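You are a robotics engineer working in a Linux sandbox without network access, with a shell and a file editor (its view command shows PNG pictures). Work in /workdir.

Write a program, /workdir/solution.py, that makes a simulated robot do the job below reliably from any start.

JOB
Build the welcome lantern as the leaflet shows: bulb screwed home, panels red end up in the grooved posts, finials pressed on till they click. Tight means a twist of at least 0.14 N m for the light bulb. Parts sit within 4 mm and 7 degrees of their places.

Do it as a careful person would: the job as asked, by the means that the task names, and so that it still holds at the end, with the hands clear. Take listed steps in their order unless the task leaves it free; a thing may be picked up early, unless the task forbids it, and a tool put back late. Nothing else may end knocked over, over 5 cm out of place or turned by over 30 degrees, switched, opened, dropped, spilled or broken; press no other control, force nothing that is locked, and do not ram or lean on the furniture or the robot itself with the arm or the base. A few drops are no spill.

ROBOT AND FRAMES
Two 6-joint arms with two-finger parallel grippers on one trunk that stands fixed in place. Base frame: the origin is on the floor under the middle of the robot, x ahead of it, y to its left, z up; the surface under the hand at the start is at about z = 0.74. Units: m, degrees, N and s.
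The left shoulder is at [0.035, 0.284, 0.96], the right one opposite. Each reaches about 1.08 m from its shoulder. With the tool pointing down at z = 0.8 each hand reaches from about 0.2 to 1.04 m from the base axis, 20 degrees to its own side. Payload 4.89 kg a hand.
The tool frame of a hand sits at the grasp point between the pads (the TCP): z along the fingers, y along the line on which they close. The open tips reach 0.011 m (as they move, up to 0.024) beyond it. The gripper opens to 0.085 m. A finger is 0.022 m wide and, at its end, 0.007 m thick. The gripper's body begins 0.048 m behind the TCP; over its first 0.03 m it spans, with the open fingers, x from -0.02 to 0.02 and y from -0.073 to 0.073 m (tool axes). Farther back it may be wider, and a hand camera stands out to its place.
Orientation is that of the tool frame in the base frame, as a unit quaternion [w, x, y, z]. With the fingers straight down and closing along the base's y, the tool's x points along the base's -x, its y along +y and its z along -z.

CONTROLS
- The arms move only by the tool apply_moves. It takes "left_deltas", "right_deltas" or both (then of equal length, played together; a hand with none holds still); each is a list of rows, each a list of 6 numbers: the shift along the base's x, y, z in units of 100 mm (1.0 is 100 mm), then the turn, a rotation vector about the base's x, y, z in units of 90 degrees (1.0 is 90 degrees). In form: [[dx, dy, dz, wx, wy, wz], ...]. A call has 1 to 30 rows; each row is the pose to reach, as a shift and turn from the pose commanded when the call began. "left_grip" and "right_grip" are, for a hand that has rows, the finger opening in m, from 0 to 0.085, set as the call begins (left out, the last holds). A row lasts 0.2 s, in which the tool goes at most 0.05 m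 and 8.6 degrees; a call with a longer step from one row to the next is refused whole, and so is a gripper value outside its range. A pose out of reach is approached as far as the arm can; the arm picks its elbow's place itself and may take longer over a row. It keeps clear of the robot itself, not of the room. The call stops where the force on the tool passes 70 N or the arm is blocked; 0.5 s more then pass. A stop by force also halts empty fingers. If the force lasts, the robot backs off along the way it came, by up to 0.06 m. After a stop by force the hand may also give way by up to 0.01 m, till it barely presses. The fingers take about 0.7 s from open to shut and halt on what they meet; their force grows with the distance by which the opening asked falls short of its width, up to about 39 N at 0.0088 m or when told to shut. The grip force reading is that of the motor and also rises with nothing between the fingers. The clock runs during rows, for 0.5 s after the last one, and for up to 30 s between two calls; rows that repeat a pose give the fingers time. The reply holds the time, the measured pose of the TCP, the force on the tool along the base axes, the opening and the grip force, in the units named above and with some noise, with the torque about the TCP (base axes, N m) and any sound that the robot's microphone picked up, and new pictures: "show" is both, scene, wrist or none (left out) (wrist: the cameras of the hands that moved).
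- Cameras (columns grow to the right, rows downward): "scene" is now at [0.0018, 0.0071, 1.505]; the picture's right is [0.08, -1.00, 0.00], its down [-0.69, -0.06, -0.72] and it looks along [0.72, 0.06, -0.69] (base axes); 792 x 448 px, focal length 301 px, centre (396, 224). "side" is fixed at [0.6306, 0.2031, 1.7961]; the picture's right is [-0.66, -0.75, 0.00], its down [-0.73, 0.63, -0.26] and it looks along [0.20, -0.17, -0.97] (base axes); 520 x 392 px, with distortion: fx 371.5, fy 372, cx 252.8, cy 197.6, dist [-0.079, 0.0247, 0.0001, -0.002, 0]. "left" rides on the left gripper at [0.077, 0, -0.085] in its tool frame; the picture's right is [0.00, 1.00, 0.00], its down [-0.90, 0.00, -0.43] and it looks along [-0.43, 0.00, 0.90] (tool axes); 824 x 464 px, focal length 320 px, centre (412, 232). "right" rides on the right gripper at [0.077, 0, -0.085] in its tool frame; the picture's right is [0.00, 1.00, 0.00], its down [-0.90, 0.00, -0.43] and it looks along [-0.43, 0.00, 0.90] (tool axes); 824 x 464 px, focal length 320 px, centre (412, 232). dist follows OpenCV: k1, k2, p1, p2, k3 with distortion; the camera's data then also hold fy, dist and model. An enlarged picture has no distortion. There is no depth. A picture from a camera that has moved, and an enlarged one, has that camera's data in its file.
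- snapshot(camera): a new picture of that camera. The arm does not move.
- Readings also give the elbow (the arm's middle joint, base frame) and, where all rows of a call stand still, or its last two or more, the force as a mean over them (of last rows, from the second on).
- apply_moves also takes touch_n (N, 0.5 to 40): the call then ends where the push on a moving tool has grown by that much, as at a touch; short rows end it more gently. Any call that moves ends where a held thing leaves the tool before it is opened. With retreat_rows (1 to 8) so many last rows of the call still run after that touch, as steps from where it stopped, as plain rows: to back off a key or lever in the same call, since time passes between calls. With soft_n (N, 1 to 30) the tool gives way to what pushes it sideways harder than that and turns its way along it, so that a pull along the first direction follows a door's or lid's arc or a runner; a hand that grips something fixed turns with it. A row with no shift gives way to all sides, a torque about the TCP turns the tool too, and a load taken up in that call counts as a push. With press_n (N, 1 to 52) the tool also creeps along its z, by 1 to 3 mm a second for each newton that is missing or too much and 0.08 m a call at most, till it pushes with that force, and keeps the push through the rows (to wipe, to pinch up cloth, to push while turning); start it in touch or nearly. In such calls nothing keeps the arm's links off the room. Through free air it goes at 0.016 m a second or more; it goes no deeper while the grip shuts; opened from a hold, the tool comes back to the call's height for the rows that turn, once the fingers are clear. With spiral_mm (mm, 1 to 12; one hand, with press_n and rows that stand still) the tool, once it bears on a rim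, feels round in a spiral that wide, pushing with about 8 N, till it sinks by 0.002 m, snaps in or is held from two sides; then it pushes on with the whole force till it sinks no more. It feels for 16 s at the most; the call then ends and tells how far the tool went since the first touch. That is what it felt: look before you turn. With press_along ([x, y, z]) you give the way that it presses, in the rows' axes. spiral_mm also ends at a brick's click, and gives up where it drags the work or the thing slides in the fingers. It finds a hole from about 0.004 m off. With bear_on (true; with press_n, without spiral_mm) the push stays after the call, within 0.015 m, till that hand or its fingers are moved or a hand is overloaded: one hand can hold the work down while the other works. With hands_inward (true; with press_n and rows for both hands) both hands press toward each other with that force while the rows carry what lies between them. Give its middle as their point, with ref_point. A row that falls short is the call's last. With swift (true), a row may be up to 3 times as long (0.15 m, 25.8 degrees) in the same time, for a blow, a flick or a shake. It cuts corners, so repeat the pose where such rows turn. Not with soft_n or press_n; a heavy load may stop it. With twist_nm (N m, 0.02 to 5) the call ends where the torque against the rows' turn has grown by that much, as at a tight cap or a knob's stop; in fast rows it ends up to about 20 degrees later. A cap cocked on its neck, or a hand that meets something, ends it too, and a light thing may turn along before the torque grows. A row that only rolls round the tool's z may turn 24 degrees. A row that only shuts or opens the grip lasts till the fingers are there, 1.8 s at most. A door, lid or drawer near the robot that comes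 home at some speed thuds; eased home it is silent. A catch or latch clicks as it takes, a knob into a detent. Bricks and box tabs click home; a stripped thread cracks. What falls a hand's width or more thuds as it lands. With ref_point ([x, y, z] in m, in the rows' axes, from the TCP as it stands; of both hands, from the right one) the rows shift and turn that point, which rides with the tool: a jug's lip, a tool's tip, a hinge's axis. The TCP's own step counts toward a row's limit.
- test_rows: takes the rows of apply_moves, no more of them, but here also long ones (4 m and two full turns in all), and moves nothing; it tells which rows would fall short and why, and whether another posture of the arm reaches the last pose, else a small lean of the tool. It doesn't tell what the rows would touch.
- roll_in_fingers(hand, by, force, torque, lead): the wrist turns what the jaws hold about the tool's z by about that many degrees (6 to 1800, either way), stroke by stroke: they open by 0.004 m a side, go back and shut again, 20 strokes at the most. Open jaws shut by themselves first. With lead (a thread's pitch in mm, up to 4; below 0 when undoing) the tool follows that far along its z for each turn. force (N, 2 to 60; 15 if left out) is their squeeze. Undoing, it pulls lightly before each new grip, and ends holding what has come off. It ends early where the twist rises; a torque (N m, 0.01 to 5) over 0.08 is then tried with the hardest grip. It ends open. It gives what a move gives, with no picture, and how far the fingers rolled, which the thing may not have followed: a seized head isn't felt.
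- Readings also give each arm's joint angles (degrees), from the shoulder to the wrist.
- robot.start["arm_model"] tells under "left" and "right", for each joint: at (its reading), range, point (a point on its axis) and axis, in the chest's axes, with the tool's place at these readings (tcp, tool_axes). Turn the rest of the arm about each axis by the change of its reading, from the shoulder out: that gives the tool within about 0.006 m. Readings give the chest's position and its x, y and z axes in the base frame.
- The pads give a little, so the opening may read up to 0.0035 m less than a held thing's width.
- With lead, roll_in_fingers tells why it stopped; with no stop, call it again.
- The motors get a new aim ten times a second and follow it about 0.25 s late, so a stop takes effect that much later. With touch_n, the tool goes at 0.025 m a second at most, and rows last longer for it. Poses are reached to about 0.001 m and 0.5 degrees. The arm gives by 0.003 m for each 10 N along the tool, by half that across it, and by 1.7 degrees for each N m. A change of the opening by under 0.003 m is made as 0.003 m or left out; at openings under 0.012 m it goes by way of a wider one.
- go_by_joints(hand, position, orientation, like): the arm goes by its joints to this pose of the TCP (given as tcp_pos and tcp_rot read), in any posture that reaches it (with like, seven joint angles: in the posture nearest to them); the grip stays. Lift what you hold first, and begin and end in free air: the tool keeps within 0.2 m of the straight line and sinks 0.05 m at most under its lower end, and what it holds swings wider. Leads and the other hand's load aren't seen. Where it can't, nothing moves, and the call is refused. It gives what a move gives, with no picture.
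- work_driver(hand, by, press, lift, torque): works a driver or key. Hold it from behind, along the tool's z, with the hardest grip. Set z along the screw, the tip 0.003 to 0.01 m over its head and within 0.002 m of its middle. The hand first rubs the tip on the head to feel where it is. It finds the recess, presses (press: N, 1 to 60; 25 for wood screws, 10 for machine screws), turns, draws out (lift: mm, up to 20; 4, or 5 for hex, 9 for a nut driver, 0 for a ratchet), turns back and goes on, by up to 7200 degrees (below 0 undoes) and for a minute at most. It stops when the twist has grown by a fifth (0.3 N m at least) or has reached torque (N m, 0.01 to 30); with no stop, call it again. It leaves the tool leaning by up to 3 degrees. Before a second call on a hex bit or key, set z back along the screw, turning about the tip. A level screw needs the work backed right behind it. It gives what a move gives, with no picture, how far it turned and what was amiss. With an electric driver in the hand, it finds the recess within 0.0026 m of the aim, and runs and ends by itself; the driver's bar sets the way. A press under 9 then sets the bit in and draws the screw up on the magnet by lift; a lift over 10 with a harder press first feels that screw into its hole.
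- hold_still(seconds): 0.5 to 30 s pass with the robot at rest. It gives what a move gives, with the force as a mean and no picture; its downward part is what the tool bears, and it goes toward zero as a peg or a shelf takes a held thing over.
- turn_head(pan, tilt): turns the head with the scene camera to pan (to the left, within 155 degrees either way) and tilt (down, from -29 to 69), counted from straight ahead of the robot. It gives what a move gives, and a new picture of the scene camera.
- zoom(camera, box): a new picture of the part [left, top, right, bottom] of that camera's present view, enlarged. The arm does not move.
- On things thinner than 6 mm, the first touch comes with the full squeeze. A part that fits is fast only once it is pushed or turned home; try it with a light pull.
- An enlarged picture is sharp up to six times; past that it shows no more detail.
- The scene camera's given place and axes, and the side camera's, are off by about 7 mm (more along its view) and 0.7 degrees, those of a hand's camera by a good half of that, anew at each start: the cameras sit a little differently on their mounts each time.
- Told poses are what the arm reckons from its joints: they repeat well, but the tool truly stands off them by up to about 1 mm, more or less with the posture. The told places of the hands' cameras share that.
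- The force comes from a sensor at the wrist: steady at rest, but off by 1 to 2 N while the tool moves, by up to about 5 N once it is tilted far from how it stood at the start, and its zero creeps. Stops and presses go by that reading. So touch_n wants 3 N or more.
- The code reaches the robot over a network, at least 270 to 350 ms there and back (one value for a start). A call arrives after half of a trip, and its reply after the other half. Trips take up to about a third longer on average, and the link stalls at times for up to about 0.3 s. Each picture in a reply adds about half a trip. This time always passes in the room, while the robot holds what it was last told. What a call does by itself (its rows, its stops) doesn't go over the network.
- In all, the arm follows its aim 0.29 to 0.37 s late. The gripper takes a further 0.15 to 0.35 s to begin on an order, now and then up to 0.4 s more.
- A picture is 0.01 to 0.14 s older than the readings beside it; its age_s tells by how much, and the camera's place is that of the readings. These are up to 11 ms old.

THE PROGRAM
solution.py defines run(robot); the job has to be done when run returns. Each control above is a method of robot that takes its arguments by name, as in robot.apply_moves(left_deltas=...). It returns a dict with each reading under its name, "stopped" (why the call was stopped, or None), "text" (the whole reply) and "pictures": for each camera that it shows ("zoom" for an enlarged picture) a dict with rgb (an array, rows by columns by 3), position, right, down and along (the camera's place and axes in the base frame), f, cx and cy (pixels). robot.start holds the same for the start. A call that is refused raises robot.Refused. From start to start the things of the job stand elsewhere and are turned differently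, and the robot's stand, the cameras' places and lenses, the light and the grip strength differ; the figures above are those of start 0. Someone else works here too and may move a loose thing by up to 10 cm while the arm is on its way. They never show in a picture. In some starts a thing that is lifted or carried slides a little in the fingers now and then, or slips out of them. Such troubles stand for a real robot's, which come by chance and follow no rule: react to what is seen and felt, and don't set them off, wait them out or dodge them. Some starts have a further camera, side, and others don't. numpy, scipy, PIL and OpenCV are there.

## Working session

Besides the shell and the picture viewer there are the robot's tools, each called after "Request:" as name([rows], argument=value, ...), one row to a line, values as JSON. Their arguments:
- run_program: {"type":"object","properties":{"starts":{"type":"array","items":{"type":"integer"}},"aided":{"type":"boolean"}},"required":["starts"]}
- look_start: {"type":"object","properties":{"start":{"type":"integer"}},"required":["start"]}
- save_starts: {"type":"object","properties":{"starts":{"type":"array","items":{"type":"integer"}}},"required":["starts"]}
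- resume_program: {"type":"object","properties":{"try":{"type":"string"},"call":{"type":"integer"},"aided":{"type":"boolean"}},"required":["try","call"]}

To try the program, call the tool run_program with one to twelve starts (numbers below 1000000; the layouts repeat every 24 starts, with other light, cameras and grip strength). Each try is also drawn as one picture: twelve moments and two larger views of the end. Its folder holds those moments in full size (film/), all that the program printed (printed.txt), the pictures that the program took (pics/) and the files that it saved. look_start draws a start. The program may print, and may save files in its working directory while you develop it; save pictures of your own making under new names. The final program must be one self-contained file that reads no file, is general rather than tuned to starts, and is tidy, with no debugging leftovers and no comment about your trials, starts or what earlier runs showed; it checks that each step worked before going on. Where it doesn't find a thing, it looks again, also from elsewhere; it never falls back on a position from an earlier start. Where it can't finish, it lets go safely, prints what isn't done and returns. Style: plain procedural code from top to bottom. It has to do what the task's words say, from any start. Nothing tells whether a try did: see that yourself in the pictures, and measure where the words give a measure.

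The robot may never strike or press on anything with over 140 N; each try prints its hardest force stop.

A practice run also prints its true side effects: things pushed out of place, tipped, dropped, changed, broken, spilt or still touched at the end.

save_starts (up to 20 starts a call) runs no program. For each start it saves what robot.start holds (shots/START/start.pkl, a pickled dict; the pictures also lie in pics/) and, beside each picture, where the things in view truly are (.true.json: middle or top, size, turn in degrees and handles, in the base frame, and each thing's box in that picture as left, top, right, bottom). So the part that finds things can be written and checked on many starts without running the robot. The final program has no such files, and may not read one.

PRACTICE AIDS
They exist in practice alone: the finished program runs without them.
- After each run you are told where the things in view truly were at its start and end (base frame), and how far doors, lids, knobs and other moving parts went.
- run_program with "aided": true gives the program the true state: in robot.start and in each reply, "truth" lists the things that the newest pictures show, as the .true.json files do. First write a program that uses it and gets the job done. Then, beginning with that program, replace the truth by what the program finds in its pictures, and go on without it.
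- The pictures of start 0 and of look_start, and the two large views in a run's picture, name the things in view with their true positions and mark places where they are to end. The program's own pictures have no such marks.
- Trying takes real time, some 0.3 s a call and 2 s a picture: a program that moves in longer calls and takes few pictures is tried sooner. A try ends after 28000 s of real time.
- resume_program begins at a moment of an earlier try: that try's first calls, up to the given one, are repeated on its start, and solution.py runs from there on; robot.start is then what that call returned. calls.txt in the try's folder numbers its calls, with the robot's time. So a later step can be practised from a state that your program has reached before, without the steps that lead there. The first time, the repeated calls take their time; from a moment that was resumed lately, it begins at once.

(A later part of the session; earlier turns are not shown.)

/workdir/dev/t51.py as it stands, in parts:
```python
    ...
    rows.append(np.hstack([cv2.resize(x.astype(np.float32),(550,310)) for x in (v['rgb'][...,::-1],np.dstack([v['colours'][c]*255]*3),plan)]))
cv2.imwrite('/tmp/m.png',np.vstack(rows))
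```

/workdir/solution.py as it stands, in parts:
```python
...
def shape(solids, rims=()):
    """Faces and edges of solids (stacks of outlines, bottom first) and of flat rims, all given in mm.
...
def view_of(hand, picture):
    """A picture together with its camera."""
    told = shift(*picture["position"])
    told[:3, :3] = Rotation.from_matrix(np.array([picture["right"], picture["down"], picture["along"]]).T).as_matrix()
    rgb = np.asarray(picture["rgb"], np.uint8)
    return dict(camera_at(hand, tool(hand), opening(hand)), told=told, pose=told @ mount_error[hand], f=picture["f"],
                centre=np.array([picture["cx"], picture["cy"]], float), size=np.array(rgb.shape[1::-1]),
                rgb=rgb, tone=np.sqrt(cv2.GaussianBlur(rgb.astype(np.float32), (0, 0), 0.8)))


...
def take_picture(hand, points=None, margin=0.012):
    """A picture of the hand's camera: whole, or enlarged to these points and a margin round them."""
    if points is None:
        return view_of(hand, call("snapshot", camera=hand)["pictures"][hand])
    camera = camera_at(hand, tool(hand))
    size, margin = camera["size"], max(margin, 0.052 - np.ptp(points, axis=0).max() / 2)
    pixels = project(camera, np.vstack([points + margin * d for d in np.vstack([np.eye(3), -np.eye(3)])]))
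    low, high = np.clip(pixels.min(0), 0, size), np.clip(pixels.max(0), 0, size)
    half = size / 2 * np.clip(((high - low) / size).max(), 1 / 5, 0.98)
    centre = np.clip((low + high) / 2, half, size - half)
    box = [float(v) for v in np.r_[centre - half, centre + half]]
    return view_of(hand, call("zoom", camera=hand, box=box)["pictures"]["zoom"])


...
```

Request:
run_program(starts=[216,217,218,219,220,221,222,223,224,225,226,227])

```text
start 216: the program ran to its end; ended at 1827 s after 691 calls; force stops 0; side effects: none; picture: runs/057_start216/film.png
truly, at the start (base frame, m): lantern base middle [0.751, -0.001, 0.768], turned -118.0 degrees; brass ring middle [0.634, -0.237, 0.747], turned -141.0 degrees; grooved post middle [0.871, 0.448, 0.828], turned -89.0 degrees; silk panel middle [0.863, -0.199, 0.809], turned -2.0 degrees; grooved post middle [0.872, 0.398, 0.828], turned 1.0 degrees; silk panel middle [0.861, -0.249, 0.809], turned -2.0 degrees; grooved post middle [0.873, 0.348, 0.828], turned -89.0 degrees; silk panel middle [0.859, -0.298, 0.809], turned -2.0 degrees; grooved post middle [0.874, 0.298, 0.828], turned 91.0 degrees; silk panel middle [0.857, -0.343, 0.809], turned -2.0 degrees; top frame middle [0.695, 0.281, 0.758], turned -96.0 degrees; light bulb middle [0.933, 0.158, 0.756], turned 88.0 degrees; brass finial middle [0.726, 0.149, 0.749], turned -85.0 degrees; brass finial middle [1.037, 0.008, 0.749], turned 134.0 degrees; brass finial middle [0.651, -0.135, 0.749], turned -126.0 degrees; brass finial middle [0.64, -0.329, 0.749], turned -75.0 degrees
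truly, at the end (base frame, m): lantern base middle [0.71, 0.001, 0.768], turned -122.0 degrees; brass ring middle [0.71, 0.0, 0.777], turned -124.0 degrees; grooved post middle [0.727, -0.075, 0.836], turned 58.0 degrees; silk panel middle [0.664, 0.03, 0.834], turned 58.0 degrees; grooved post middle [0.634, -0.017, 0.836], turned -32.0 degrees; silk panel middle [0.757, -0.028, 0.834], turned 58.0 degrees; grooved post middle [0.693, 0.077, 0.836], turned -123.0 degrees; silk panel middle [0.681, -0.046, 0.834], turned -32.0 degrees; grooved post middle [0.786, 0.018, 0.836], turned 148.0 degrees; silk panel middle [0.74, 0.046, 0.834], turned -32.0 degrees; top frame middle [0.71, 0.001, 0.904], turned -122.0 degrees; light bulb middle [0.71, 0.001, 0.815], turned 18.0 degrees; brass finial middle [0.786, 0.018, 0.921], turned 161.0 degrees; brass finial middle [0.634, -0.017, 0.921], turned -154.0 degrees; brass finial middle [0.727, -0.075, 0.921], turned -134.0 degrees; brass finial middle [0.693, 0.077, 0.921], turned -154.0 degrees
The lantern is built.

start 217: the program ran to its end; ended at 1539 s after 601 calls; force stops 0; side effects: none; picture: runs/057_start217/film.png
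truly, at the start (base frame, m): lantern base middle [0.868, 0.059, 0.768], turned -9.0 degrees; brass ring middle [0.676, 0.111, 0.747], turned 85.0 degrees; grooved post middle [0.952, 0.393, 0.828], turned -114.0 degrees; silk panel middle [0.894, -0.173, 0.809], turned 9.0 degrees; grooved post middle [0.932, 0.347, 0.828], turned -24.0 degrees; silk panel middle [0.902, -0.222, 0.809], turned 9.0 degrees; grooved post middle [0.911, 0.301, 0.828], turned -114.0 degrees; silk panel middle [0.909, -0.272, 0.809], turned 9.0 degrees; grooved post middle [0.891, 0.256, 0.828], turned 66.0 degrees; silk panel middle [0.916, -0.316, 0.809], turned 9.0 degrees; top frame middle [0.713, 0.256, 0.758], turned -84.0 degrees; light bulb middle [0.718, -0.02, 0.756], turned -147.0 degrees; brass finial middle [0.758, -0.218, 0.749], turned -74.0 degrees; brass finial middle [0.612, -0.099, 0.749], turned 18.0 degrees; brass finial middle [0.616, -0.236, 0.752], turned -110.0 degrees; brass finial middle [0.778, -0.279, 0.749], turned 76.0 degrees
truly, at the end (base frame, m): lantern base middle [0.71, 0.0, 0.768], turned -10.0 degrees; brass ring middle [0.71, -0.001, 0.777], turned 94.0 degrees; grooved post middle [0.755, -0.064, 0.836], turned 80.0 degrees; silk panel middle [0.701, -0.055, 0.834], turned -9.0 degrees; grooved post middle [0.666, 0.064, 0.836], turned -101.0 degrees; silk panel middle [0.656, 0.009, 0.834], turned 80.0 degrees; grooved post middle [0.774, 0.044, 0.836], turned 170.0 degrees; silk panel middle [0.764, -0.01, 0.834], turned 80.0 degrees; grooved post middle [0.647, -0.045, 0.836], turned -10.0 degrees; silk panel middle [0.719, 0.054, 0.834], turned -10.0 degrees; top frame middle [0.711, 0.0, 0.904], turned -100.0 degrees; light bulb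 middle [0.71, 0.0, 0.815], turned -163.0 degrees; brass finial middle [0.647, -0.045, 0.921], turned -161.0 degrees; brass finial middle [0.774, 0.044, 0.921], turned -72.0 degrees; brass finial middle [0.666, 0.064, 0.921], turned -83.0 degrees; brass finial middle [0.755, -0.064, 0.921], turned -157.0 degrees
The lantern is built.

start 218: the program ran to its end; ended at 2347 s after 841 calls; force stops 0; side effects: none; picture: runs/057_start218/film.png
truly, at the start (base frame, m): lantern base middle [0.849, 0.062, 0.768], turned -171.0 degrees; brass ring middle [0.825, 0.29, 0.747], turned 91.0 degrees; grooved post middle [0.926, 0.452, 0.828], turned -93.0 degrees; silk panel middle [0.853, -0.148, 0.809], turned 1.0 degrees; grooved post middle [0.923, 0.402, 0.828], turned -3.0 degrees; silk panel middle [0.855, -0.198, 0.809], turned 1.0 degrees; grooved post middle [0.921, 0.352, 0.828], turned -93.0 degrees; silk panel middle [0.856, -0.248, 0.809], turned 1.0 degrees; grooved post middle [0.918, 0.302, 0.828], turned 87.0 degrees; silk panel middle [0.857, -0.293, 0.809], turned 1.0 degrees; top frame middle [0.703, 0.362, 0.758], turned -87.0 degrees; light bulb middle [0.755, 0.238, 0.756], turned 44.0 degrees; brass finial middle [0.789, -0.076, 0.749], turned 0.0 degrees; brass finial middle [0.97, -0.059, 0.749], turned 3.0 degrees; brass finial middle [0.667, -0.207, 0.752], turned -73.0 degrees; brass finial middle [0.752, -0.222, 0.749], turned 58.0 degrees
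truly, at the end (base frame, m): lantern base middle [0.71, 0.001, 0.768], turned -174.0 degrees; brass ring middle [0.71, 0.001, 0.777], turned 65.0 degrees; grooved post middle [0.661, -0.059, 0.836], turned 6.0 degrees; silk panel middle [0.716, -0.054, 0.834], turned 7.0 degrees; grooved post middle [0.77, -0.048, 0.836], turned 96.0 degrees; silk panel middle [0.764, 0.007, 0.834], turned 96.0 degrees; grooved post middle [0.758, 0.061, 0.836], turned -174.0 degrees; silk panel middle [0.655, -0.005, 0.834], turned 96.0 degrees; grooved post middle [0.649, 0.05, 0.836], turned -83.0 degrees; silk panel middle [0.704, 0.056, 0.834], turned 6.0 degrees; top frame middle [0.71, 0.002, 0.904], turned -84.0 degrees; light bulb middle [0.71, 0.001, 0.815], turned 152.0 degrees; brass finial middle [0.649, 0.05, 0.921], turned -12.0 degrees; brass finial middle [0.661, -0.06, 0.921], turned -102.0 degrees; brass finial middle [0.759, 0.061, 0.921], turned -45.0 degrees; brass finial middle [0.77, -0.048, 0.921], turned 153.0 degrees
panel 2: the panel slipped out of the fingers
finial 2: the finial slipped out of the fingers
finial 4: the finial is not where it was seen
The lantern is built.

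start 219: the program ran to its end; ended at 1845 s after 694 calls; force stops 0; side effects: none; picture: runs/057_start219/film.png
truly, at the start (base frame, m): lantern base middle [0.839, 0.02, 0.768], turned 170.0 degrees; brass ring middle [0.706, -0.078, 0.747], turned -104.0 degrees; grooved post middle [0.878, 0.361, 0.828], turned -87.0 degrees; silk panel middle [0.931, -0.25, 0.809], turned 8.0 degrees; grooved post middle [0.881, 0.311, 0.828], turned 3.0 degrees; silk panel middle [0.937, -0.299, 0.809], turned 8.0 degrees; grooved post middle [0.884, 0.261, 0.828], turned -87.0 degrees; silk panel middle [0.944, -0.349, 0.809], turned 8.0 degrees; grooved post middle [0.886, 0.211, 0.828], turned 93.0 degrees; silk panel middle [0.95, -0.393, 0.809], turned 8.0 degrees; top frame middle [0.723, 0.235, 0.758], turned -104.0 degrees; light bulb middle [0.966, 0.157, 0.756], turned -159.0 degrees; brass finial middle [0.868, -0.123, 0.749], turned 61.0 degrees; brass finial middle [0.998, -0.129, 0.749], turned 3.0 degrees; brass finial middle [0.696, -0.212, 0.752], turned -90.0 degrees; brass finial middle [0.67, -0.395, 0.749], turned -37.0 degrees
truly, at the end (base frame, m): lantern base middle [0.709, 0.0, 0.768], turned 171.0 degrees; brass ring middle [0.71, 0.0, 0.777], turned -46.0 degrees; grooved post middle [0.647, -0.046, 0.836], turned -9.0 degrees; silk panel middle [0.701, -0.054, 0.834], turned -9.0 degrees; grooved post middle [0.755, -0.063, 0.836], turned 81.0 degrees; silk panel middle [0.763, -0.009, 0.834], turned 81.0 degrees; grooved post middle [0.773, 0.046, 0.836], turned 170.0 degrees; silk panel middle [0.718, 0.055, 0.834], turned -10.0 degrees; grooved post middle [0.664, 0.063, 0.836], turned -99.0 degrees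; silk panel middle [0.655, 0.008, 0.834], turned 81.0 degrees; top frame middle [0.71, 0.001, 0.904], turned -99.0 degrees; light bulb middle [0.709, 0.0, 0.815], turned 70.0 degrees; brass finial middle [0.647, -0.046, 0.921], turned -147.0 degrees; brass finial middle [0.664, 0.063, 0.921], turned -55.0 degrees; brass finial middle [0.755, -0.063, 0.921], turned -68.0 degrees; brass finial middle [0.773, 0.046, 0.921], turned -159.0 degrees
base: the base slipped out of the fingers
base: the base is not where it was seen
frame: the frame slipped out of the fingers
The lantern is built.

start 220: the program ran to its end; ended at 1664 s after 618 calls; force stops 0; side effects: none; picture: runs/057_start220/film.png
truly, at the start (base frame, m): lantern base middle [0.813, -0.089, 0.768], turned -73.0 degrees; brass ring middle [0.676, -0.295, 0.747], turned 33.0 degrees; grooved post middle [0.862, 0.286, 0.828], turned -90.0 degrees; silk panel middle [0.943, -0.308, 0.809], turned -22.0 degrees; grooved post middle [0.862, 0.236, 0.828], turned 0.0 degrees; silk panel middle [0.924, -0.354, 0.809], turned -22.0 degrees; grooved post middle [0.862, 0.186, 0.828], turned -90.0 degrees; silk panel middle [0.905, -0.4, 0.809], turned -22.0 degrees; grooved post middle [0.863, 0.136, 0.828], turned 90.0 degrees; silk panel middle [0.888, -0.441, 0.809], turned -22.0 degrees; top frame middle [0.672, 0.142, 0.758], turned -95.0 degrees; light bulb middle [0.981, 0.132, 0.756], turned -16.0 degrees; brass finial middle [0.745, -0.231, 0.749], turned -61.0 degrees; brass finial middle [0.666, -0.069, 0.749], turned -42.0 degrees; brass finial middle [0.69, -0.236, 0.752], turned -91.0 degrees; brass finial middle [0.632, -0.448, 0.749], turned 174.0 degrees
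truly, at the end (base frame, m): lantern base middle [0.71, -0.06, 0.768], turned -75.0 degrees; brass ring middle [0.71, -0.06, 0.777], turned 15.0 degrees; grooved post middle [0.643, -0.021, 0.836], turned -75.0 degrees; silk panel middle [0.763, -0.046, 0.834], turned 105.0 degrees; grooved post middle [0.749, 0.007, 0.836], turned -166.0 degrees; silk panel middle [0.696, -0.006, 0.834], turned 15.0 degrees; grooved post middle [0.777, -0.099, 0.836], turned 105.0 degrees; silk panel middle [0.723, -0.113, 0.834], turned 15.0 degrees; grooved post middle [0.67, -0.127, 0.836], turned 15.0 degrees; silk panel middle [0.657, -0.074, 0.834], turned 105.0 degrees; top frame middle [0.71, -0.059, 0.904], turned -75.0 degrees; light bulb middle [0.71, -0.06, 0.815], turned 142.0 degrees; brass finial middle [0.67, -0.127, 0.921], turned 13.0 degrees; brass finial middle [0.643, -0.021, 0.921], turned 136.0 degrees; brass finial middle [0.749, 0.007, 0.921], turned -70.0 degrees; brass finial middle [0.777, -0.099, 0.921], turned 120.0 degrees
finial 4: the finial is not where it was seen
The lantern is built.

start 221: the program ran to its end; ended at 1514 s after 596 calls; force stops 0; side effects: none; picture: runs/057_start221/film.png
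truly, at the start (base frame, m): lantern base middle [0.718, 0.118, 0.768], turned -84.0 degrees; brass ring middle [0.607, 0.375, 0.747], turned 5.0 degrees; grooved post middle [0.904, 0.436, 0.828], turned -84.0 degrees; silk panel middle [0.889, -0.069, 0.809], turned -12.0 degrees; grooved post middle [0.91, 0.386, 0.828], turned 6.0 degrees; silk panel middle [0.878, -0.118, 0.809], turned -12.0 degrees; grooved post middle [0.915, 0.336, 0.828], turned -84.0 degrees; silk panel middle [0.868, -0.167, 0.809], turned -12.0 degrees; grooved post middle [0.92, 0.286, 0.828], turned 96.0 degrees; silk panel middle [0.858, -0.21, 0.809], turned -12.0 degrees; top frame middle [0.759, 0.327, 0.758], turned -76.0 degrees; light bulb middle [0.889, 0.059, 0.756], turned -43.0 degrees; brass finial middle [0.904, 0.162, 0.749], turned -101.0 degrees; brass finial middle [0.99, 0.132, 0.749], turned -75.0 degrees; brass finial middle [0.674, -0.041, 0.749], turned 157.0 degrees; brass finial middle [0.783, -0.32, 0.749], turned -10.0 degrees
truly, at the end (base frame, m): lantern base middle [0.711, 0.0, 0.768], turned -83.0 degrees; brass ring middle [0.711, -0.001, 0.777], turned -24.0 degrees; grooved post middle [0.662, -0.061, 0.836], turned 7.0 degrees; silk panel middle [0.717, -0.054, 0.834], turned 7.0 degrees; grooved post middle [0.65, 0.048, 0.836], turned -82.0 degrees; silk panel middle [0.656, -0.006, 0.834], turned 96.0 degrees; grooved post middle [0.771, -0.048, 0.836], turned 97.0 degrees; silk panel middle [0.704, 0.055, 0.834], turned 7.0 degrees; grooved post middle [0.759, 0.061, 0.836], turned -174.0 degrees; silk panel middle [0.764, 0.007, 0.834], turned 97.0 degrees; top frame middle [0.711, 0.0, 0.904], turned -83.0 degrees; light bulb middle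 [0.711, 0.0, 0.815], turned 134.0 degrees; brass finial middle [0.65, 0.048, 0.921], turned 159.0 degrees; brass finial middle [0.771, -0.048, 0.921], turned 158.0 degrees; brass finial middle [0.759, 0.061, 0.921], turned -180.0 degrees; brass finial middle [0.662, -0.061, 0.921], turned -36.0 degrees
The lantern is built.

start 222: the program ran to its end; ended at 2673 s after 905 calls; force stops 0; side effects: wl finial1 on the floor; picture: runs/057_start222/film.png
truly, at the start (base frame, m): lantern base middle [0.893, -0.014, 0.768], turned 148.0 degrees; brass ring middle [0.734, -0.095, 0.747], turned -12.0 degrees; grooved post middle [0.908, 0.452, 0.828], turned -96.0 degrees; silk panel middle [0.944, -0.213, 0.809], turned -40.0 degrees; grooved post middle [0.903, 0.402, 0.828], turned -6.0 degrees; silk panel middle [0.912, -0.252, 0.809], turned -40.0 degrees; grooved post middle [0.898, 0.352, 0.828], turned -96.0 degrees; silk panel middle [0.88, -0.29, 0.809], turned -40.0 degrees; grooved post middle [0.892, 0.302, 0.828], turned 84.0 degrees; silk panel middle [0.851, -0.324, 0.809], turned -40.0 degrees; top frame middle [0.725, 0.209, 0.758], turned -88.0 degrees; light bulb middle [0.956, 0.275, 0.762], turned 15.0 degrees; brass finial middle [0.702, 0.053, 0.749], turned 68.0 degrees; brass finial middle [0.611, -0.006, 0.749], turned -63.0 degrees; brass finial middle [0.642, -0.249, 0.752], turned -62.0 degrees; brass finial middle [0.712, -0.397, 0.749], turned -155.0 degrees
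truly, at the end (base frame, m): lantern base middle [0.71, 0.002, 0.768], turned 148.0 degrees; brass ring middle [0.71, 0.001, 0.777], turned -2.0 degrees; grooved post middle [0.635, -0.016, 0.836], turned -32.0 degrees; silk panel middle [0.757, -0.027, 0.834], turned 58.0 degrees; grooved post middle [0.693, 0.078, 0.836], turned -122.0 degrees; silk panel middle [0.74, 0.048, 0.834], turned -32.0 degrees; grooved post middle [0.786, 0.019, 0.836], turned 148.0 degrees; silk panel middle [0.682, -0.045, 0.834], turned -32.0 degrees; grooved post middle [0.728, -0.074, 0.836], turned 58.0 degrees; silk panel middle [0.664, 0.031, 0.834], turned 58.0 degrees; top frame middle [0.71, 0.002, 0.904], turned -122.0 degrees; light bulb middle [0.71, 0.002, 0.815], turned 111.0 degrees; brass finial middle [1.296, 0.115, 0.009], turned 56.0 degrees; brass finial middle [0.635, -0.016, 0.921], turned 161.0 degrees; brass finial middle [0.728, -0.074, 0.921], turned -42.0 degrees; brass finial middle [0.693, 0.078, 0.921], turned -151.0 degrees
finial 1: the finial slipped out of the fingers
finial 4: the finial is not where it was seen
finial 4: the finial is not where it was seen
finial 4: the finial is not where it was seen
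finial 4: the finial is not where it was seen
finial 4: the finial is not where it was seen
finial 4: the finial is not where it was seen
finial 4: the finial is not where it was seen
finial 4: the finial is not where it was seen
finial 4: the finial is not where it was seen
finial 4: the finial is not where it was seen
finial 4: the finial is not where it was seen
finial 4: the finial is not where it was seen
Not done: finial 4

start 223: the program ran to its end; ended at 1672 s after 625 calls; force stops 0; side effects: none; picture: runs/057_start223/film.png
truly, at the start (base frame, m): lantern base middle [0.814, -0.088, 0.768], turned 111.0 degrees; brass ring middle [0.682, -0.231, 0.747], turned 75.0 degrees; grooved post middle [0.958, 0.327, 0.828], turned -94.0 degrees; silk panel middle [0.924, -0.279, 0.809], turned -13.0 degrees; grooved post middle [0.955, 0.277, 0.828], turned -4.0 degrees; silk panel middle [0.913, -0.328, 0.809], turned -13.0 degrees; grooved post middle [0.951, 0.227, 0.828], turned -94.0 degrees; silk panel middle [0.902, -0.377, 0.809], turned -13.0 degrees; grooved post middle [0.948, 0.178, 0.828], turned 86.0 degrees; silk panel middle [0.892, -0.42, 0.809], turned -13.0 degrees; top frame middle [0.69, 0.23, 0.758], turned -63.0 degrees; light bulb middle [0.67, 0.056, 0.756], turned -57.0 degrees; brass finial middle [0.775, -0.221, 0.749], turned 123.0 degrees; brass finial middle [0.955, -0.035, 0.749], turned 165.0 degrees; brass finial middle [0.621, -0.215, 0.752], turned -59.0 degrees; brass finial middle [0.748, -0.357, 0.749], turned 0.0 degrees
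truly, at the end (base frame, m): lantern base middle [0.71, 0.0, 0.768], turned 110.0 degrees; brass ring middle [0.71, 0.0, 0.777], turned 50.0 degrees; grooved post middle [0.64, 0.034, 0.836], turned -70.0 degrees; silk panel middle [0.763, 0.019, 0.834], turned 110.0 degrees; grooved post middle [0.744, 0.07, 0.836], turned -160.0 degrees; silk panel middle [0.729, -0.051, 0.834], turned 20.0 degrees; grooved post middle [0.781, -0.033, 0.836], turned 109.0 degrees; silk panel middle [0.692, 0.052, 0.834], turned 20.0 degrees; grooved post middle [0.677, -0.07, 0.836], turned 19.0 degrees; silk panel middle [0.659, -0.018, 0.834], turned 110.0 degrees; top frame middle [0.71, 0.001, 0.904], turned -70.0 degrees; light bulb middle [0.71, 0.0, 0.815], turned 51.0 degrees; brass finial middle [0.64, 0.034, 0.921], turned 83.0 degrees; brass finial middle [0.677, -0.07, 0.921], turned -99.0 degrees; brass finial middle [0.781, -0.033, 0.921], turned -102.0 degrees; brass finial middle [0.744, 0.07, 0.921], turned -70.0 degrees
finial 2: the finial is not where it was seen
The lantern is built.

start 224: the program ran to its end; ended at 5352 s after 1739 calls; force stops 0; side effects: none; picture: runs/057_start224/film.png
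truly, at the start (base frame, m): lantern base middle [0.874, 0.068, 0.768], turned -100.0 degrees; brass ring middle [0.845, -0.128, 0.747], turned -66.0 degrees; grooved post middle [0.908, 0.422, 0.828], turned -85.0 degrees; silk panel middle [0.888, -0.232, 0.809], turned 17.0 degrees; grooved post middle [0.912, 0.372, 0.828], turned 5.0 degrees; silk panel middle [0.902, -0.28, 0.809], turned 17.0 degrees; grooved post middle [0.916, 0.323, 0.828], turned -85.0 degrees; silk panel middle [0.917, -0.328, 0.809], turned 17.0 degrees; grooved post middle [0.921, 0.273, 0.828], turned 95.0 degrees; silk panel middle [0.929, -0.371, 0.809], turned 17.0 degrees; top frame middle [0.692, 0.278, 0.758], turned -117.0 degrees; light bulb middle [0.679, 0.105, 0.756], turned 20.0 degrees; brass finial middle [0.766, -0.159, 0.749], turned -25.0 degrees; brass finial middle [0.646, -0.041, 0.749], turned 47.0 degrees; brass finial middle [0.778, -0.253, 0.749], turned -12.0 degrees; brass finial middle [0.788, -0.406, 0.749], turned -74.0 degrees
truly, at the end (base frame, m): lantern base middle [0.709, 0.0, 0.768], turned -101.0 degrees; brass ring middle [0.71, 0.0, 0.777], turned -43.0 degrees; grooved post middle [0.638, -0.041, 0.839], turned -11.0 degrees; silk panel middle [0.695, -0.054, 0.839], turned -12.0 degrees; grooved post middle [0.661, 0.066, 0.837], turned -101.0 degrees; silk panel middle [0.76, -0.01, 0.834], turned 80.0 degrees; grooved post middle [0.77, 0.044, 0.837], turned 169.0 degrees; silk panel middle [0.65, 0.013, 0.835], turned 78.0 degrees; grooved post middle [0.75, -0.065, 0.836], turned 79.0 degrees; silk panel middle [0.717, 0.055, 0.837], turned -12.0 degrees; top frame middle [0.698, 0.003, 0.913], turned -103.0 degrees; light bulb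 middle [0.709, 0.0, 0.815], turned -172.0 degrees; brass finial middle [0.835, -0.169, 0.749], turned 13.0 degrees; brass finial middle [0.751, 0.397, 0.749], turned -75.0 degrees; brass finial middle [0.781, -0.248, 0.749], turned 62.0 degrees; brass finial middle [0.631, -0.037, 0.924], turned -148.0 degrees
finial 2: the finial is not where it was seen
finial 2: the base is not where it was seen
finial 2: the base is not where it was seen
finial 2: the base is not where it was seen
finial 3: the base is not where it was seen
finial 3: the base is not where it was seen
finial 3: the base is not where it was seen
finial 3: the base is not where it was seen
finial 4: the base is not where it was seen
finial 4: the base is not where it was seen
finial 4: the base is not where it was seen
finial 4: the base is not where it was seen
finial 2: the base is not where it was seen
finial 2: the base is not where it was seen
finial 2: the base is not where it was seen
finial 2: the base is not where it was seen
finial 3: the base is not where it was seen
finial 3: the base is not where it was seen
finial 3: the base is not where it was seen
finial 3: the base is not where it was seen
finial 4: the base is not where it was seen
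finial 4: the base is not where it was seen
finial 4: the base is not where it was seen
finial 4: the base is not where it was seen
finial 2: the base is not where it was seen
finial 2: the base is not where it was seen
finial 2: the base is not where it was seen
finial 2: the base is not where it was seen
finial 3: the base is not where it was seen
finial 3: the base is not where it was seen
finial 3: the base is not where it was seen
Not done: finial 2, finial 3, finial 4

start 225: the program ran to its end; ended at 1493 s after 584 calls; force stops 0; side effects: none; picture: runs/057_start225/film.png
truly, at the start (base frame, m): lantern base middle [0.844, -0.065, 0.768], turned -102.0 degrees; brass ring middle [0.635, -0.26, 0.747], turned -80.0 degrees; grooved post middle [0.88, 0.351, 0.828], turned -92.0 degrees; silk panel middle [0.863, -0.262, 0.809], turned 0.0 degrees; grooved post middle [0.878, 0.301, 0.828], turned -2.0 degrees; silk panel middle [0.864, -0.312, 0.809], turned 0.0 degrees; grooved post middle [0.876, 0.251, 0.828], turned -92.0 degrees; silk panel middle [0.864, -0.362, 0.809], turned 0.0 degrees; grooved post middle [0.874, 0.201, 0.828], turned 88.0 degrees; silk panel middle [0.864, -0.407, 0.809], turned 0.0 degrees; top frame middle [0.702, 0.204, 0.758], turned -106.0 degrees; light bulb middle [1.003, 0.096, 0.756], turned 78.0 degrees; brass finial middle [0.928, -0.182, 0.749], turned 84.0 degrees; brass finial middle [0.7, -0.13, 0.749], turned -161.0 degrees; brass finial middle [0.706, -0.344, 0.749], turned -165.0 degrees; brass finial middle [0.748, -0.388, 0.749], turned -100.0 degrees
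truly, at the end (base frame, m): lantern base middle [0.709, 0.0, 0.768], turned -98.0 degrees; brass ring middle [0.709, -0.001, 0.777], turned -59.0 degrees; grooved post middle [0.647, -0.047, 0.836], turned -8.0 degrees; silk panel middle [0.655, 0.008, 0.834], turned 82.0 degrees; grooved post middle [0.755, -0.062, 0.836], turned 82.0 degrees; silk panel middle [0.702, -0.054, 0.834], turned -8.0 degrees; grooved post middle [0.771, 0.046, 0.836], turned 171.0 degrees; silk panel middle [0.763, -0.008, 0.834], turned 82.0 degrees; grooved post middle [0.663, 0.062, 0.836], turned -98.0 degrees; silk panel middle [0.716, 0.054, 0.834], turned -8.0 degrees; top frame middle [0.709, 0.0, 0.904], turned -98.0 degrees; light bulb middle [0.709, 0.0, 0.815], turned -172.0 degrees; brass finial middle [0.771, 0.046, 0.921], turned -157.0 degrees; brass finial middle [0.663, 0.062, 0.921], turned 157.0 degrees; brass finial middle [0.755, -0.062, 0.921], turned -158.0 degrees; brass finial middle [0.647, -0.047, 0.921], turned -161.0 degrees
The lantern is built.

start 226: the program ran to its end; ended at 1959 s after 735 calls; force stops 0; side effects: none; picture: runs/057_start226/film.png
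truly, at the start (base frame, m): lantern base middle [0.809, -0.04, 0.768], turned 32.0 degrees; brass ring middle [0.787, -0.195, 0.747], turned -36.0 degrees; grooved post middle [0.89, 0.315, 0.828], turned -83.0 degrees; silk panel middle [0.899, -0.292, 0.809], turned -1.0 degrees; grooved post middle [0.897, 0.266, 0.828], turned 7.0 degrees; silk panel middle [0.898, -0.342, 0.809], turned -1.0 degrees; grooved post middle [0.903, 0.216, 0.828], turned -83.0 degrees; silk panel middle [0.897, -0.392, 0.809], turned -1.0 degrees; grooved post middle [0.909, 0.167, 0.828], turned 97.0 degrees; silk panel middle [0.896, -0.436, 0.809], turned -1.0 degrees; top frame middle [0.695, 0.172, 0.758], turned -98.0 degrees; light bulb middle [0.988, 0.041, 0.756], turned 79.0 degrees; brass finial middle [0.667, -0.014, 0.749], turned 76.0 degrees; brass finial middle [0.704, -0.229, 0.749], turned 139.0 degrees; brass finial middle [0.678, -0.292, 0.749], turned 38.0 degrees; brass finial middle [0.723, -0.508, 0.749], turned -94.0 degrees
truly, at the end (base frame, m): lantern base middle [0.71, -0.029, 0.768], turned 36.0 degrees; brass ring middle [0.711, -0.029, 0.777], turned -25.0 degrees; grooved post middle [0.633, -0.017, 0.836], turned -54.0 degrees; silk panel middle [0.677, 0.015, 0.834], turned 36.0 degrees; grooved post middle [0.787, -0.042, 0.836], turned 126.0 degrees; silk panel middle [0.742, -0.073, 0.834], turned 36.0 degrees; grooved post middle [0.722, 0.047, 0.836], turned -144.0 degrees; silk panel middle [0.665, -0.061, 0.834], turned -54.0 degrees; grooved post middle [0.698, -0.106, 0.836], turned 36.0 degrees; silk panel middle [0.755, 0.002, 0.834], turned -54.0 degrees; top frame middle [0.71, -0.028, 0.904], turned -144.0 degrees; light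 bulb middle [0.71, -0.029, 0.815], turned -168.0 degrees; brass finial middle [0.633, -0.017, 0.921], turned 143.0 degrees; brass finial middle [0.722, 0.047, 0.921], turned -160.0 degrees; brass finial middle [0.698, -0.106, 0.921], turned -160.0 degrees; brass finial middle [0.787, -0.042, 0.921], turned -159.0 degrees
base: the base slipped out of the fingers
ring: the base is not where it was seen
panel 2: the panel slipped out of the fingers
panel 2: the panel is not where it was seen
The lantern is built.

start 227: the program ran to its end; ended at 1839 s after 693 calls; force stops 0; side effects: none; picture: runs/057_start227/film.png
truly, at the start (base frame, m): lantern base middle [0.859, 0.147, 0.768], turned -151.0 degrees; brass ring middle [0.896, -0.006, 0.747], turned 103.0 degrees; grooved post middle [0.925, 0.523, 0.828], turned -107.0 degrees; silk panel middle [0.874, -0.098, 0.809], turned -4.0 degrees; grooved post middle [0.91, 0.475, 0.828], turned -17.0 degrees; silk panel middle [0.871, -0.148, 0.809], turned -4.0 degrees; grooved post middle [0.895, 0.428, 0.828], turned -107.0 degrees; silk panel middle [0.867, -0.198, 0.809], turned -4.0 degrees; grooved post middle [0.88, 0.38, 0.828], turned 73.0 degrees; silk panel middle [0.864, -0.242, 0.809], turned -4.0 degrees; top frame middle [0.708, 0.419, 0.758], turned -67.0 degrees; light bulb middle [0.669, 0.203, 0.756], turned -124.0 degrees; brass finial middle [0.606, 0.004, 0.749], turned 151.0 degrees; brass finial middle [0.715, 0.035, 0.749], turned -53.0 degrees; brass finial middle [0.705, -0.139, 0.749], turned 178.0 degrees; brass finial middle [1.006, -0.302, 0.749], turned -112.0 degrees
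truly, at the end (base frame, m): lantern base middle [0.709, 0.0, 0.768], turned -152.0 degrees; brass ring middle [0.709, 0.001, 0.777], turned 103.0 degrees; grooved post middle [0.783, -0.022, 0.836], turned 118.0 degrees; silk panel middle [0.66, -0.025, 0.834], turned -62.0 degrees; grooved post middle [0.635, 0.023, 0.836], turned -61.0 degrees; silk panel middle [0.734, -0.048, 0.834], turned 28.0 degrees; grooved post middle [0.732, 0.074, 0.836], turned -152.0 degrees; silk panel middle [0.757, 0.026, 0.834], turned -62.0 degrees; grooved post middle [0.686, -0.074, 0.836], turned 28.0 degrees; silk panel middle [0.684, 0.048, 0.834], turned 28.0 degrees; top frame middle [0.71, 0.0, 0.904], turned -152.0 degrees; light bulb middle [0.709, 0.0, 0.815], turned 179.0 degrees; brass finial middle [0.635, 0.023, 0.921], turned 143.0 degrees; brass finial middle [0.732, 0.074, 0.921], turned -28.0 degrees; brass finial middle [0.783, -0.022, 0.921], turned -156.0 degrees; brass finial middle [0.686, -0.074, 0.921], turned -3.0 degrees
base: the base is not where it was seen
panel 2: the panel slipped out of the fingers
The lantern is built.
```

```bash
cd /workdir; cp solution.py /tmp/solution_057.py
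cat > dev/pv.py <<'E'
# montage of a run's own pictures by call number: pv.py RUN first last [kind]
import glob, json, cv2, sys, numpy as np
run,a,b=sys.argv[1],int(sys.argv[2]),int(sys.argv[3])
calls=[l.split() for l in open(f'/workdir/runs/{run}/calls.txt')]
pc=[c for c in calls if c[3] in('zoom','snapshot','turn_head')]
fs=sorted(glob.glob(f'/workdir/runs/{run}/pics/*.png'),key=lambda f:int(f.split('/')[-1].split('_')[0]))
fs=[f for f in fs if not f.split('/')[-1].startswith('000')]
ims=[]
for c,f in zip(pc,fs):
    if a<=int(c[0])<=b and (len(sys.argv)<5 or c[3]==sys.argv[4]):
        j=json.load(open(f[:-4]+'.json'))
        print(c[:2],f.split('/')[-1], np.round(j.get('position'),3), np.round(j['along'],2))
        im=cv2.imread(f); h,w=im.shape[:2]; s=min(520/w,294/h); im=cv2.resize(im,None,fx=s,fy=s,interpolation=cv2.INTER_AREA); k=np.zeros((296,520,3),np.uint8); k[:im.shape[0],:im.shape[1]]=im
        cv2.putText(k,c[0]+' '+f.split('/')[-1],(5,20),0,0.6,(0,255,255),2); ims.append(k)
while len(ims)%3: ims.append(ims[0]*0)
cv2.imwrite('/tmp/m.png',np.vstack([np.hstack(ims[i:i+3]) for i in range(0,len(ims),3)]))
E
awk '$1>440 && $1<600{printf "%s %s %s;", $1,$2,substr($4,1,1)}' runs/057_start224/calls.txt
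```

```text
441 1191.4 a;442 1193.2 a;443 1198.4 a;444 1203.1 a;445 1203.5 z;446 1204.0 z;447 1204.6 z;448 1205.1 z;449 1208.6 a;450 1210.0 a;451 1211.5 a;452 1212.9 a;453 1217.5 a;454 1219.8 a;455 1222.2 a;456 1222.5 z;457 1223.1 z;458 1229.6 a;459 1234.1 a;460 1234.5 z;461 1239.5 a;462 1239.8 z;463 1245.1 a;464 1245.4 z;465 1247.7 a;466 1249.9 a;467 1251.3 a;468 1252.8 a;469 1254.2 a;470 1256.4 a;471 1258.8 a;472 1260.7 a;473 1268.0 a;474 1273.2 a;475 1273.5 z;476 1274.0 z;477 1274.6 z;478 1275.2 z;479 1281.4 a;480 1282.9 a;481 1284.3 a;482 1285.8 a;483 1289.2 a;484 1291.4 a;485 1293.8 a;486 1294.1 z;487 1294.6 z;488 1300.1 a;489 1304.3 a;490 1306.1 a;491 1310.5 a;492 1312.4 a;493 1314.2 a;494 1316.0 a;495 1318.5 a;496 1324.4 a;497 1329.9 a;498 1330.2 z;499 1335.6 a;500 1335.9 z;501 1341.2 a;502 1341.6 z;503 1345.8 a;504 1351.9 a;505 1355.5 a;506 1355.9 s;507 1362.0 a;508 1362.3 s;509 1368.4 a;510 1368.7 s;511 1374.0 a;512 1377.7 a;513 1378.1 s;514 1384.1 a;515 1384.5 s;516 1390.5 a;517 1390.9 s;518 1396.1 a;519 1415.7 a;520 1416.1 z;521 1421.1 a;522 1421.5 z;523 1428.0 a;524 1428.3 z;525 1430.6 a;526 1432.8 a;527 1434.2 a;528 1435.7 a;529 1437.1 a;530 1439.3 a;531 1441.8 a;532 1443.7 a;533 1451.0 a;534 1454.9 a;535 1459.8 a;536 1460.2 z;537 1460.7 z;538 1461.3 z;539 1461.8 z;540 1471.6 a;541 1478.9 a;542 1482.7 a;543 1485.7 a;544 1488.0 a;545 1490.4 a;546 1496.9 a;547 1500.5 a;548 1500.9 s;549 1506.9 a;550 1507.3 s;551 1513.3 a;552 1513.7 s;553 1518.9 a;554 1522.8 a;555 1523.2 s;556 1529.2 a;557 1529.6 s;558 1535.6 a;559 1535.9 s;560 1541.1 a;561 1557.5 a;562 1557.9 z;563 1562.9 a;564 1563.2 z;565 1569.2 a;566 1569.5 z;567 1571.8 a;568 1574.0 a;569 1575.5 a;570 1576.9 a;571 1578.4 a;572 1580.6 a;573 1583.0 a;574 1584.9 a;575 1592.1 a;576 1595.8 a;577 1600.7 a;578 1601.1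 z;579 1601.7 z;580 1602.2 z;581 1602.8 z;582 1612.0 a;583 1619.3 a;584 1621.6 a;585 1624.6 a;586 1626.9 a;587 1629.3 a;588 1635.6 a;589 1639.4 a;590 1639.8 s;591 1645.9 a;592 1646.2 s;593 1652.2 a;594 1652.6 s;595 1657.6 a;596 1661.1 a;597 1661.5 s;598 1667.5 a;599 1667.9 s;
```

View /workdir/runs/057_start224/film.png

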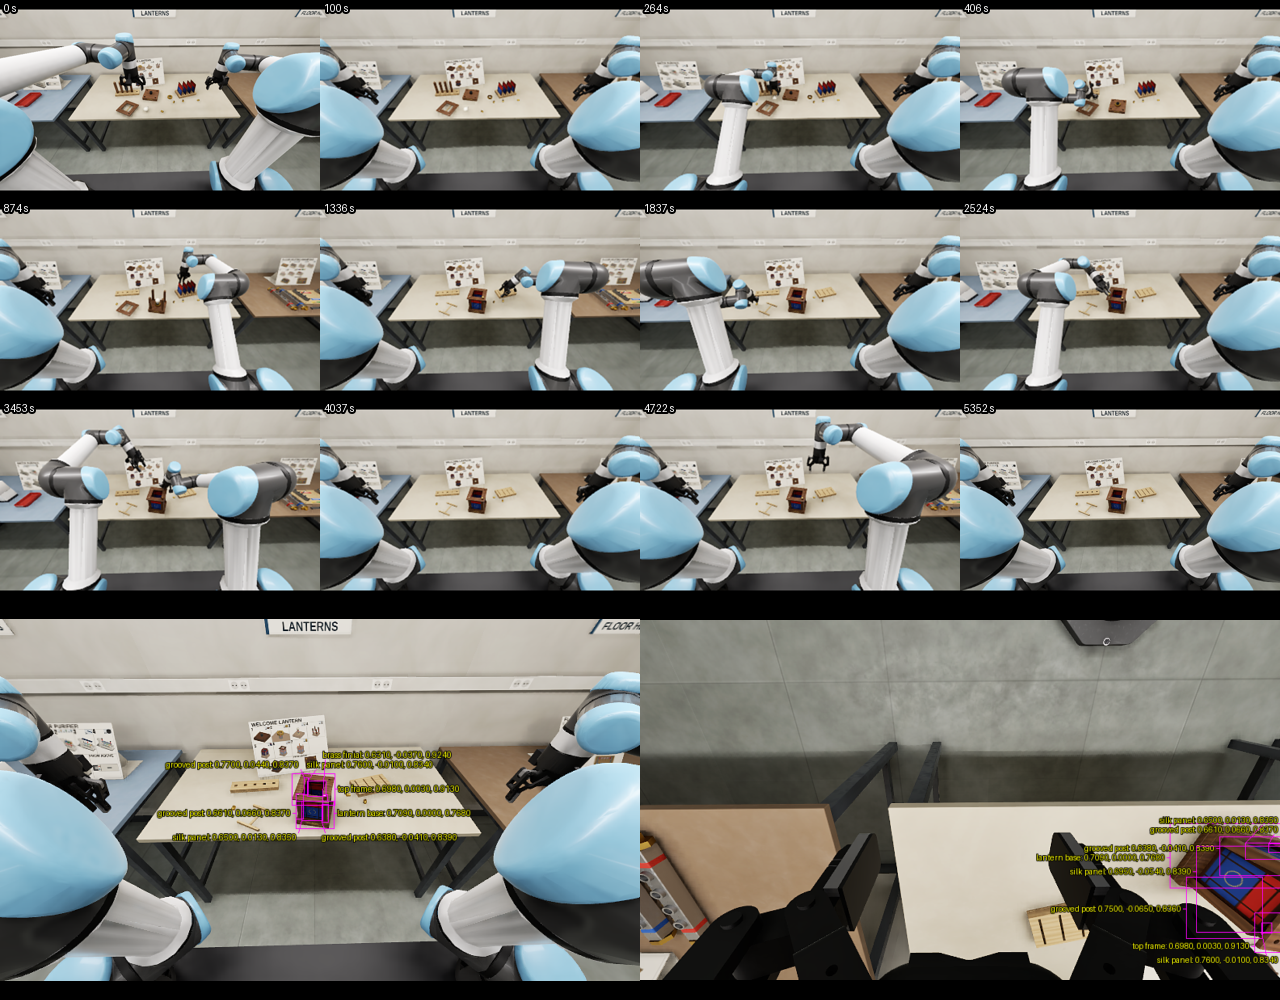

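```bash
cd /workdir && python3 dev/pv.py 057_start224 475 517
```

```text
['475', '1273.5'] 526_zoom.png [0.784 0.272 1.079] [-0.32 -0.88 -0.35]
['476', '1274.0'] 527_zoom.png [ 0.537 -0.116  0.972] [ 0.75  0.5  -0.43]
['477', '1274.6'] 528_zoom.png [0.784 0.272 1.08 ] [-0.32 -0.88 -0.35]
['478', '1275.2'] 529_zoom.png [ 0.537 -0.116  0.972] [ 0.75  0.5  -0.43]
['486', '1294.1'] 537_zoom.png [0.784 0.272 1.08 ] [-0.32 -0.88 -0.35]
['487', '1294.6'] 538_zoom.png [ 0.51  -0.132  0.984] [ 0.76  0.5  -0.41]
['498', '1330.2'] 549_zoom.png [ 0.765 -0.16   0.964] [ 0.21  0.04 -0.98]
['500', '1335.9'] 552_zoom.png [ 0.767 -0.329  0.883] [ 0.    0.89 -0.45]
['502', '1341.6'] 554_zoom.png [ 0.778 -0.166  0.918] [-0.05  0.02 -1.  ]
['506', '1355.9'] 558_left.png [0.581 0.38  1.212] [ 0.43 -0.   -0.9 ]
['508', '1362.3'] 560_left.png [0.927 0.318 1.184] [-0.01 -0.28 -0.96]
['510', '1368.7'] 562_left.png [0.606 0.082 1.22 ] [ 0.43 -0.   -0.9 ]
['513', '1378.1'] 565_right.png [ 0.621 -0.421  1.211] [ 0.44  0.   -0.9 ]
['515', '1384.5'] 567_right.png [ 0.945 -0.36   1.186] [-0.02  0.28 -0.96]
['517', '1390.9'] 569_right.png [ 0.621 -0.089  1.228] [ 0.43  0.   -0.9 ]
```

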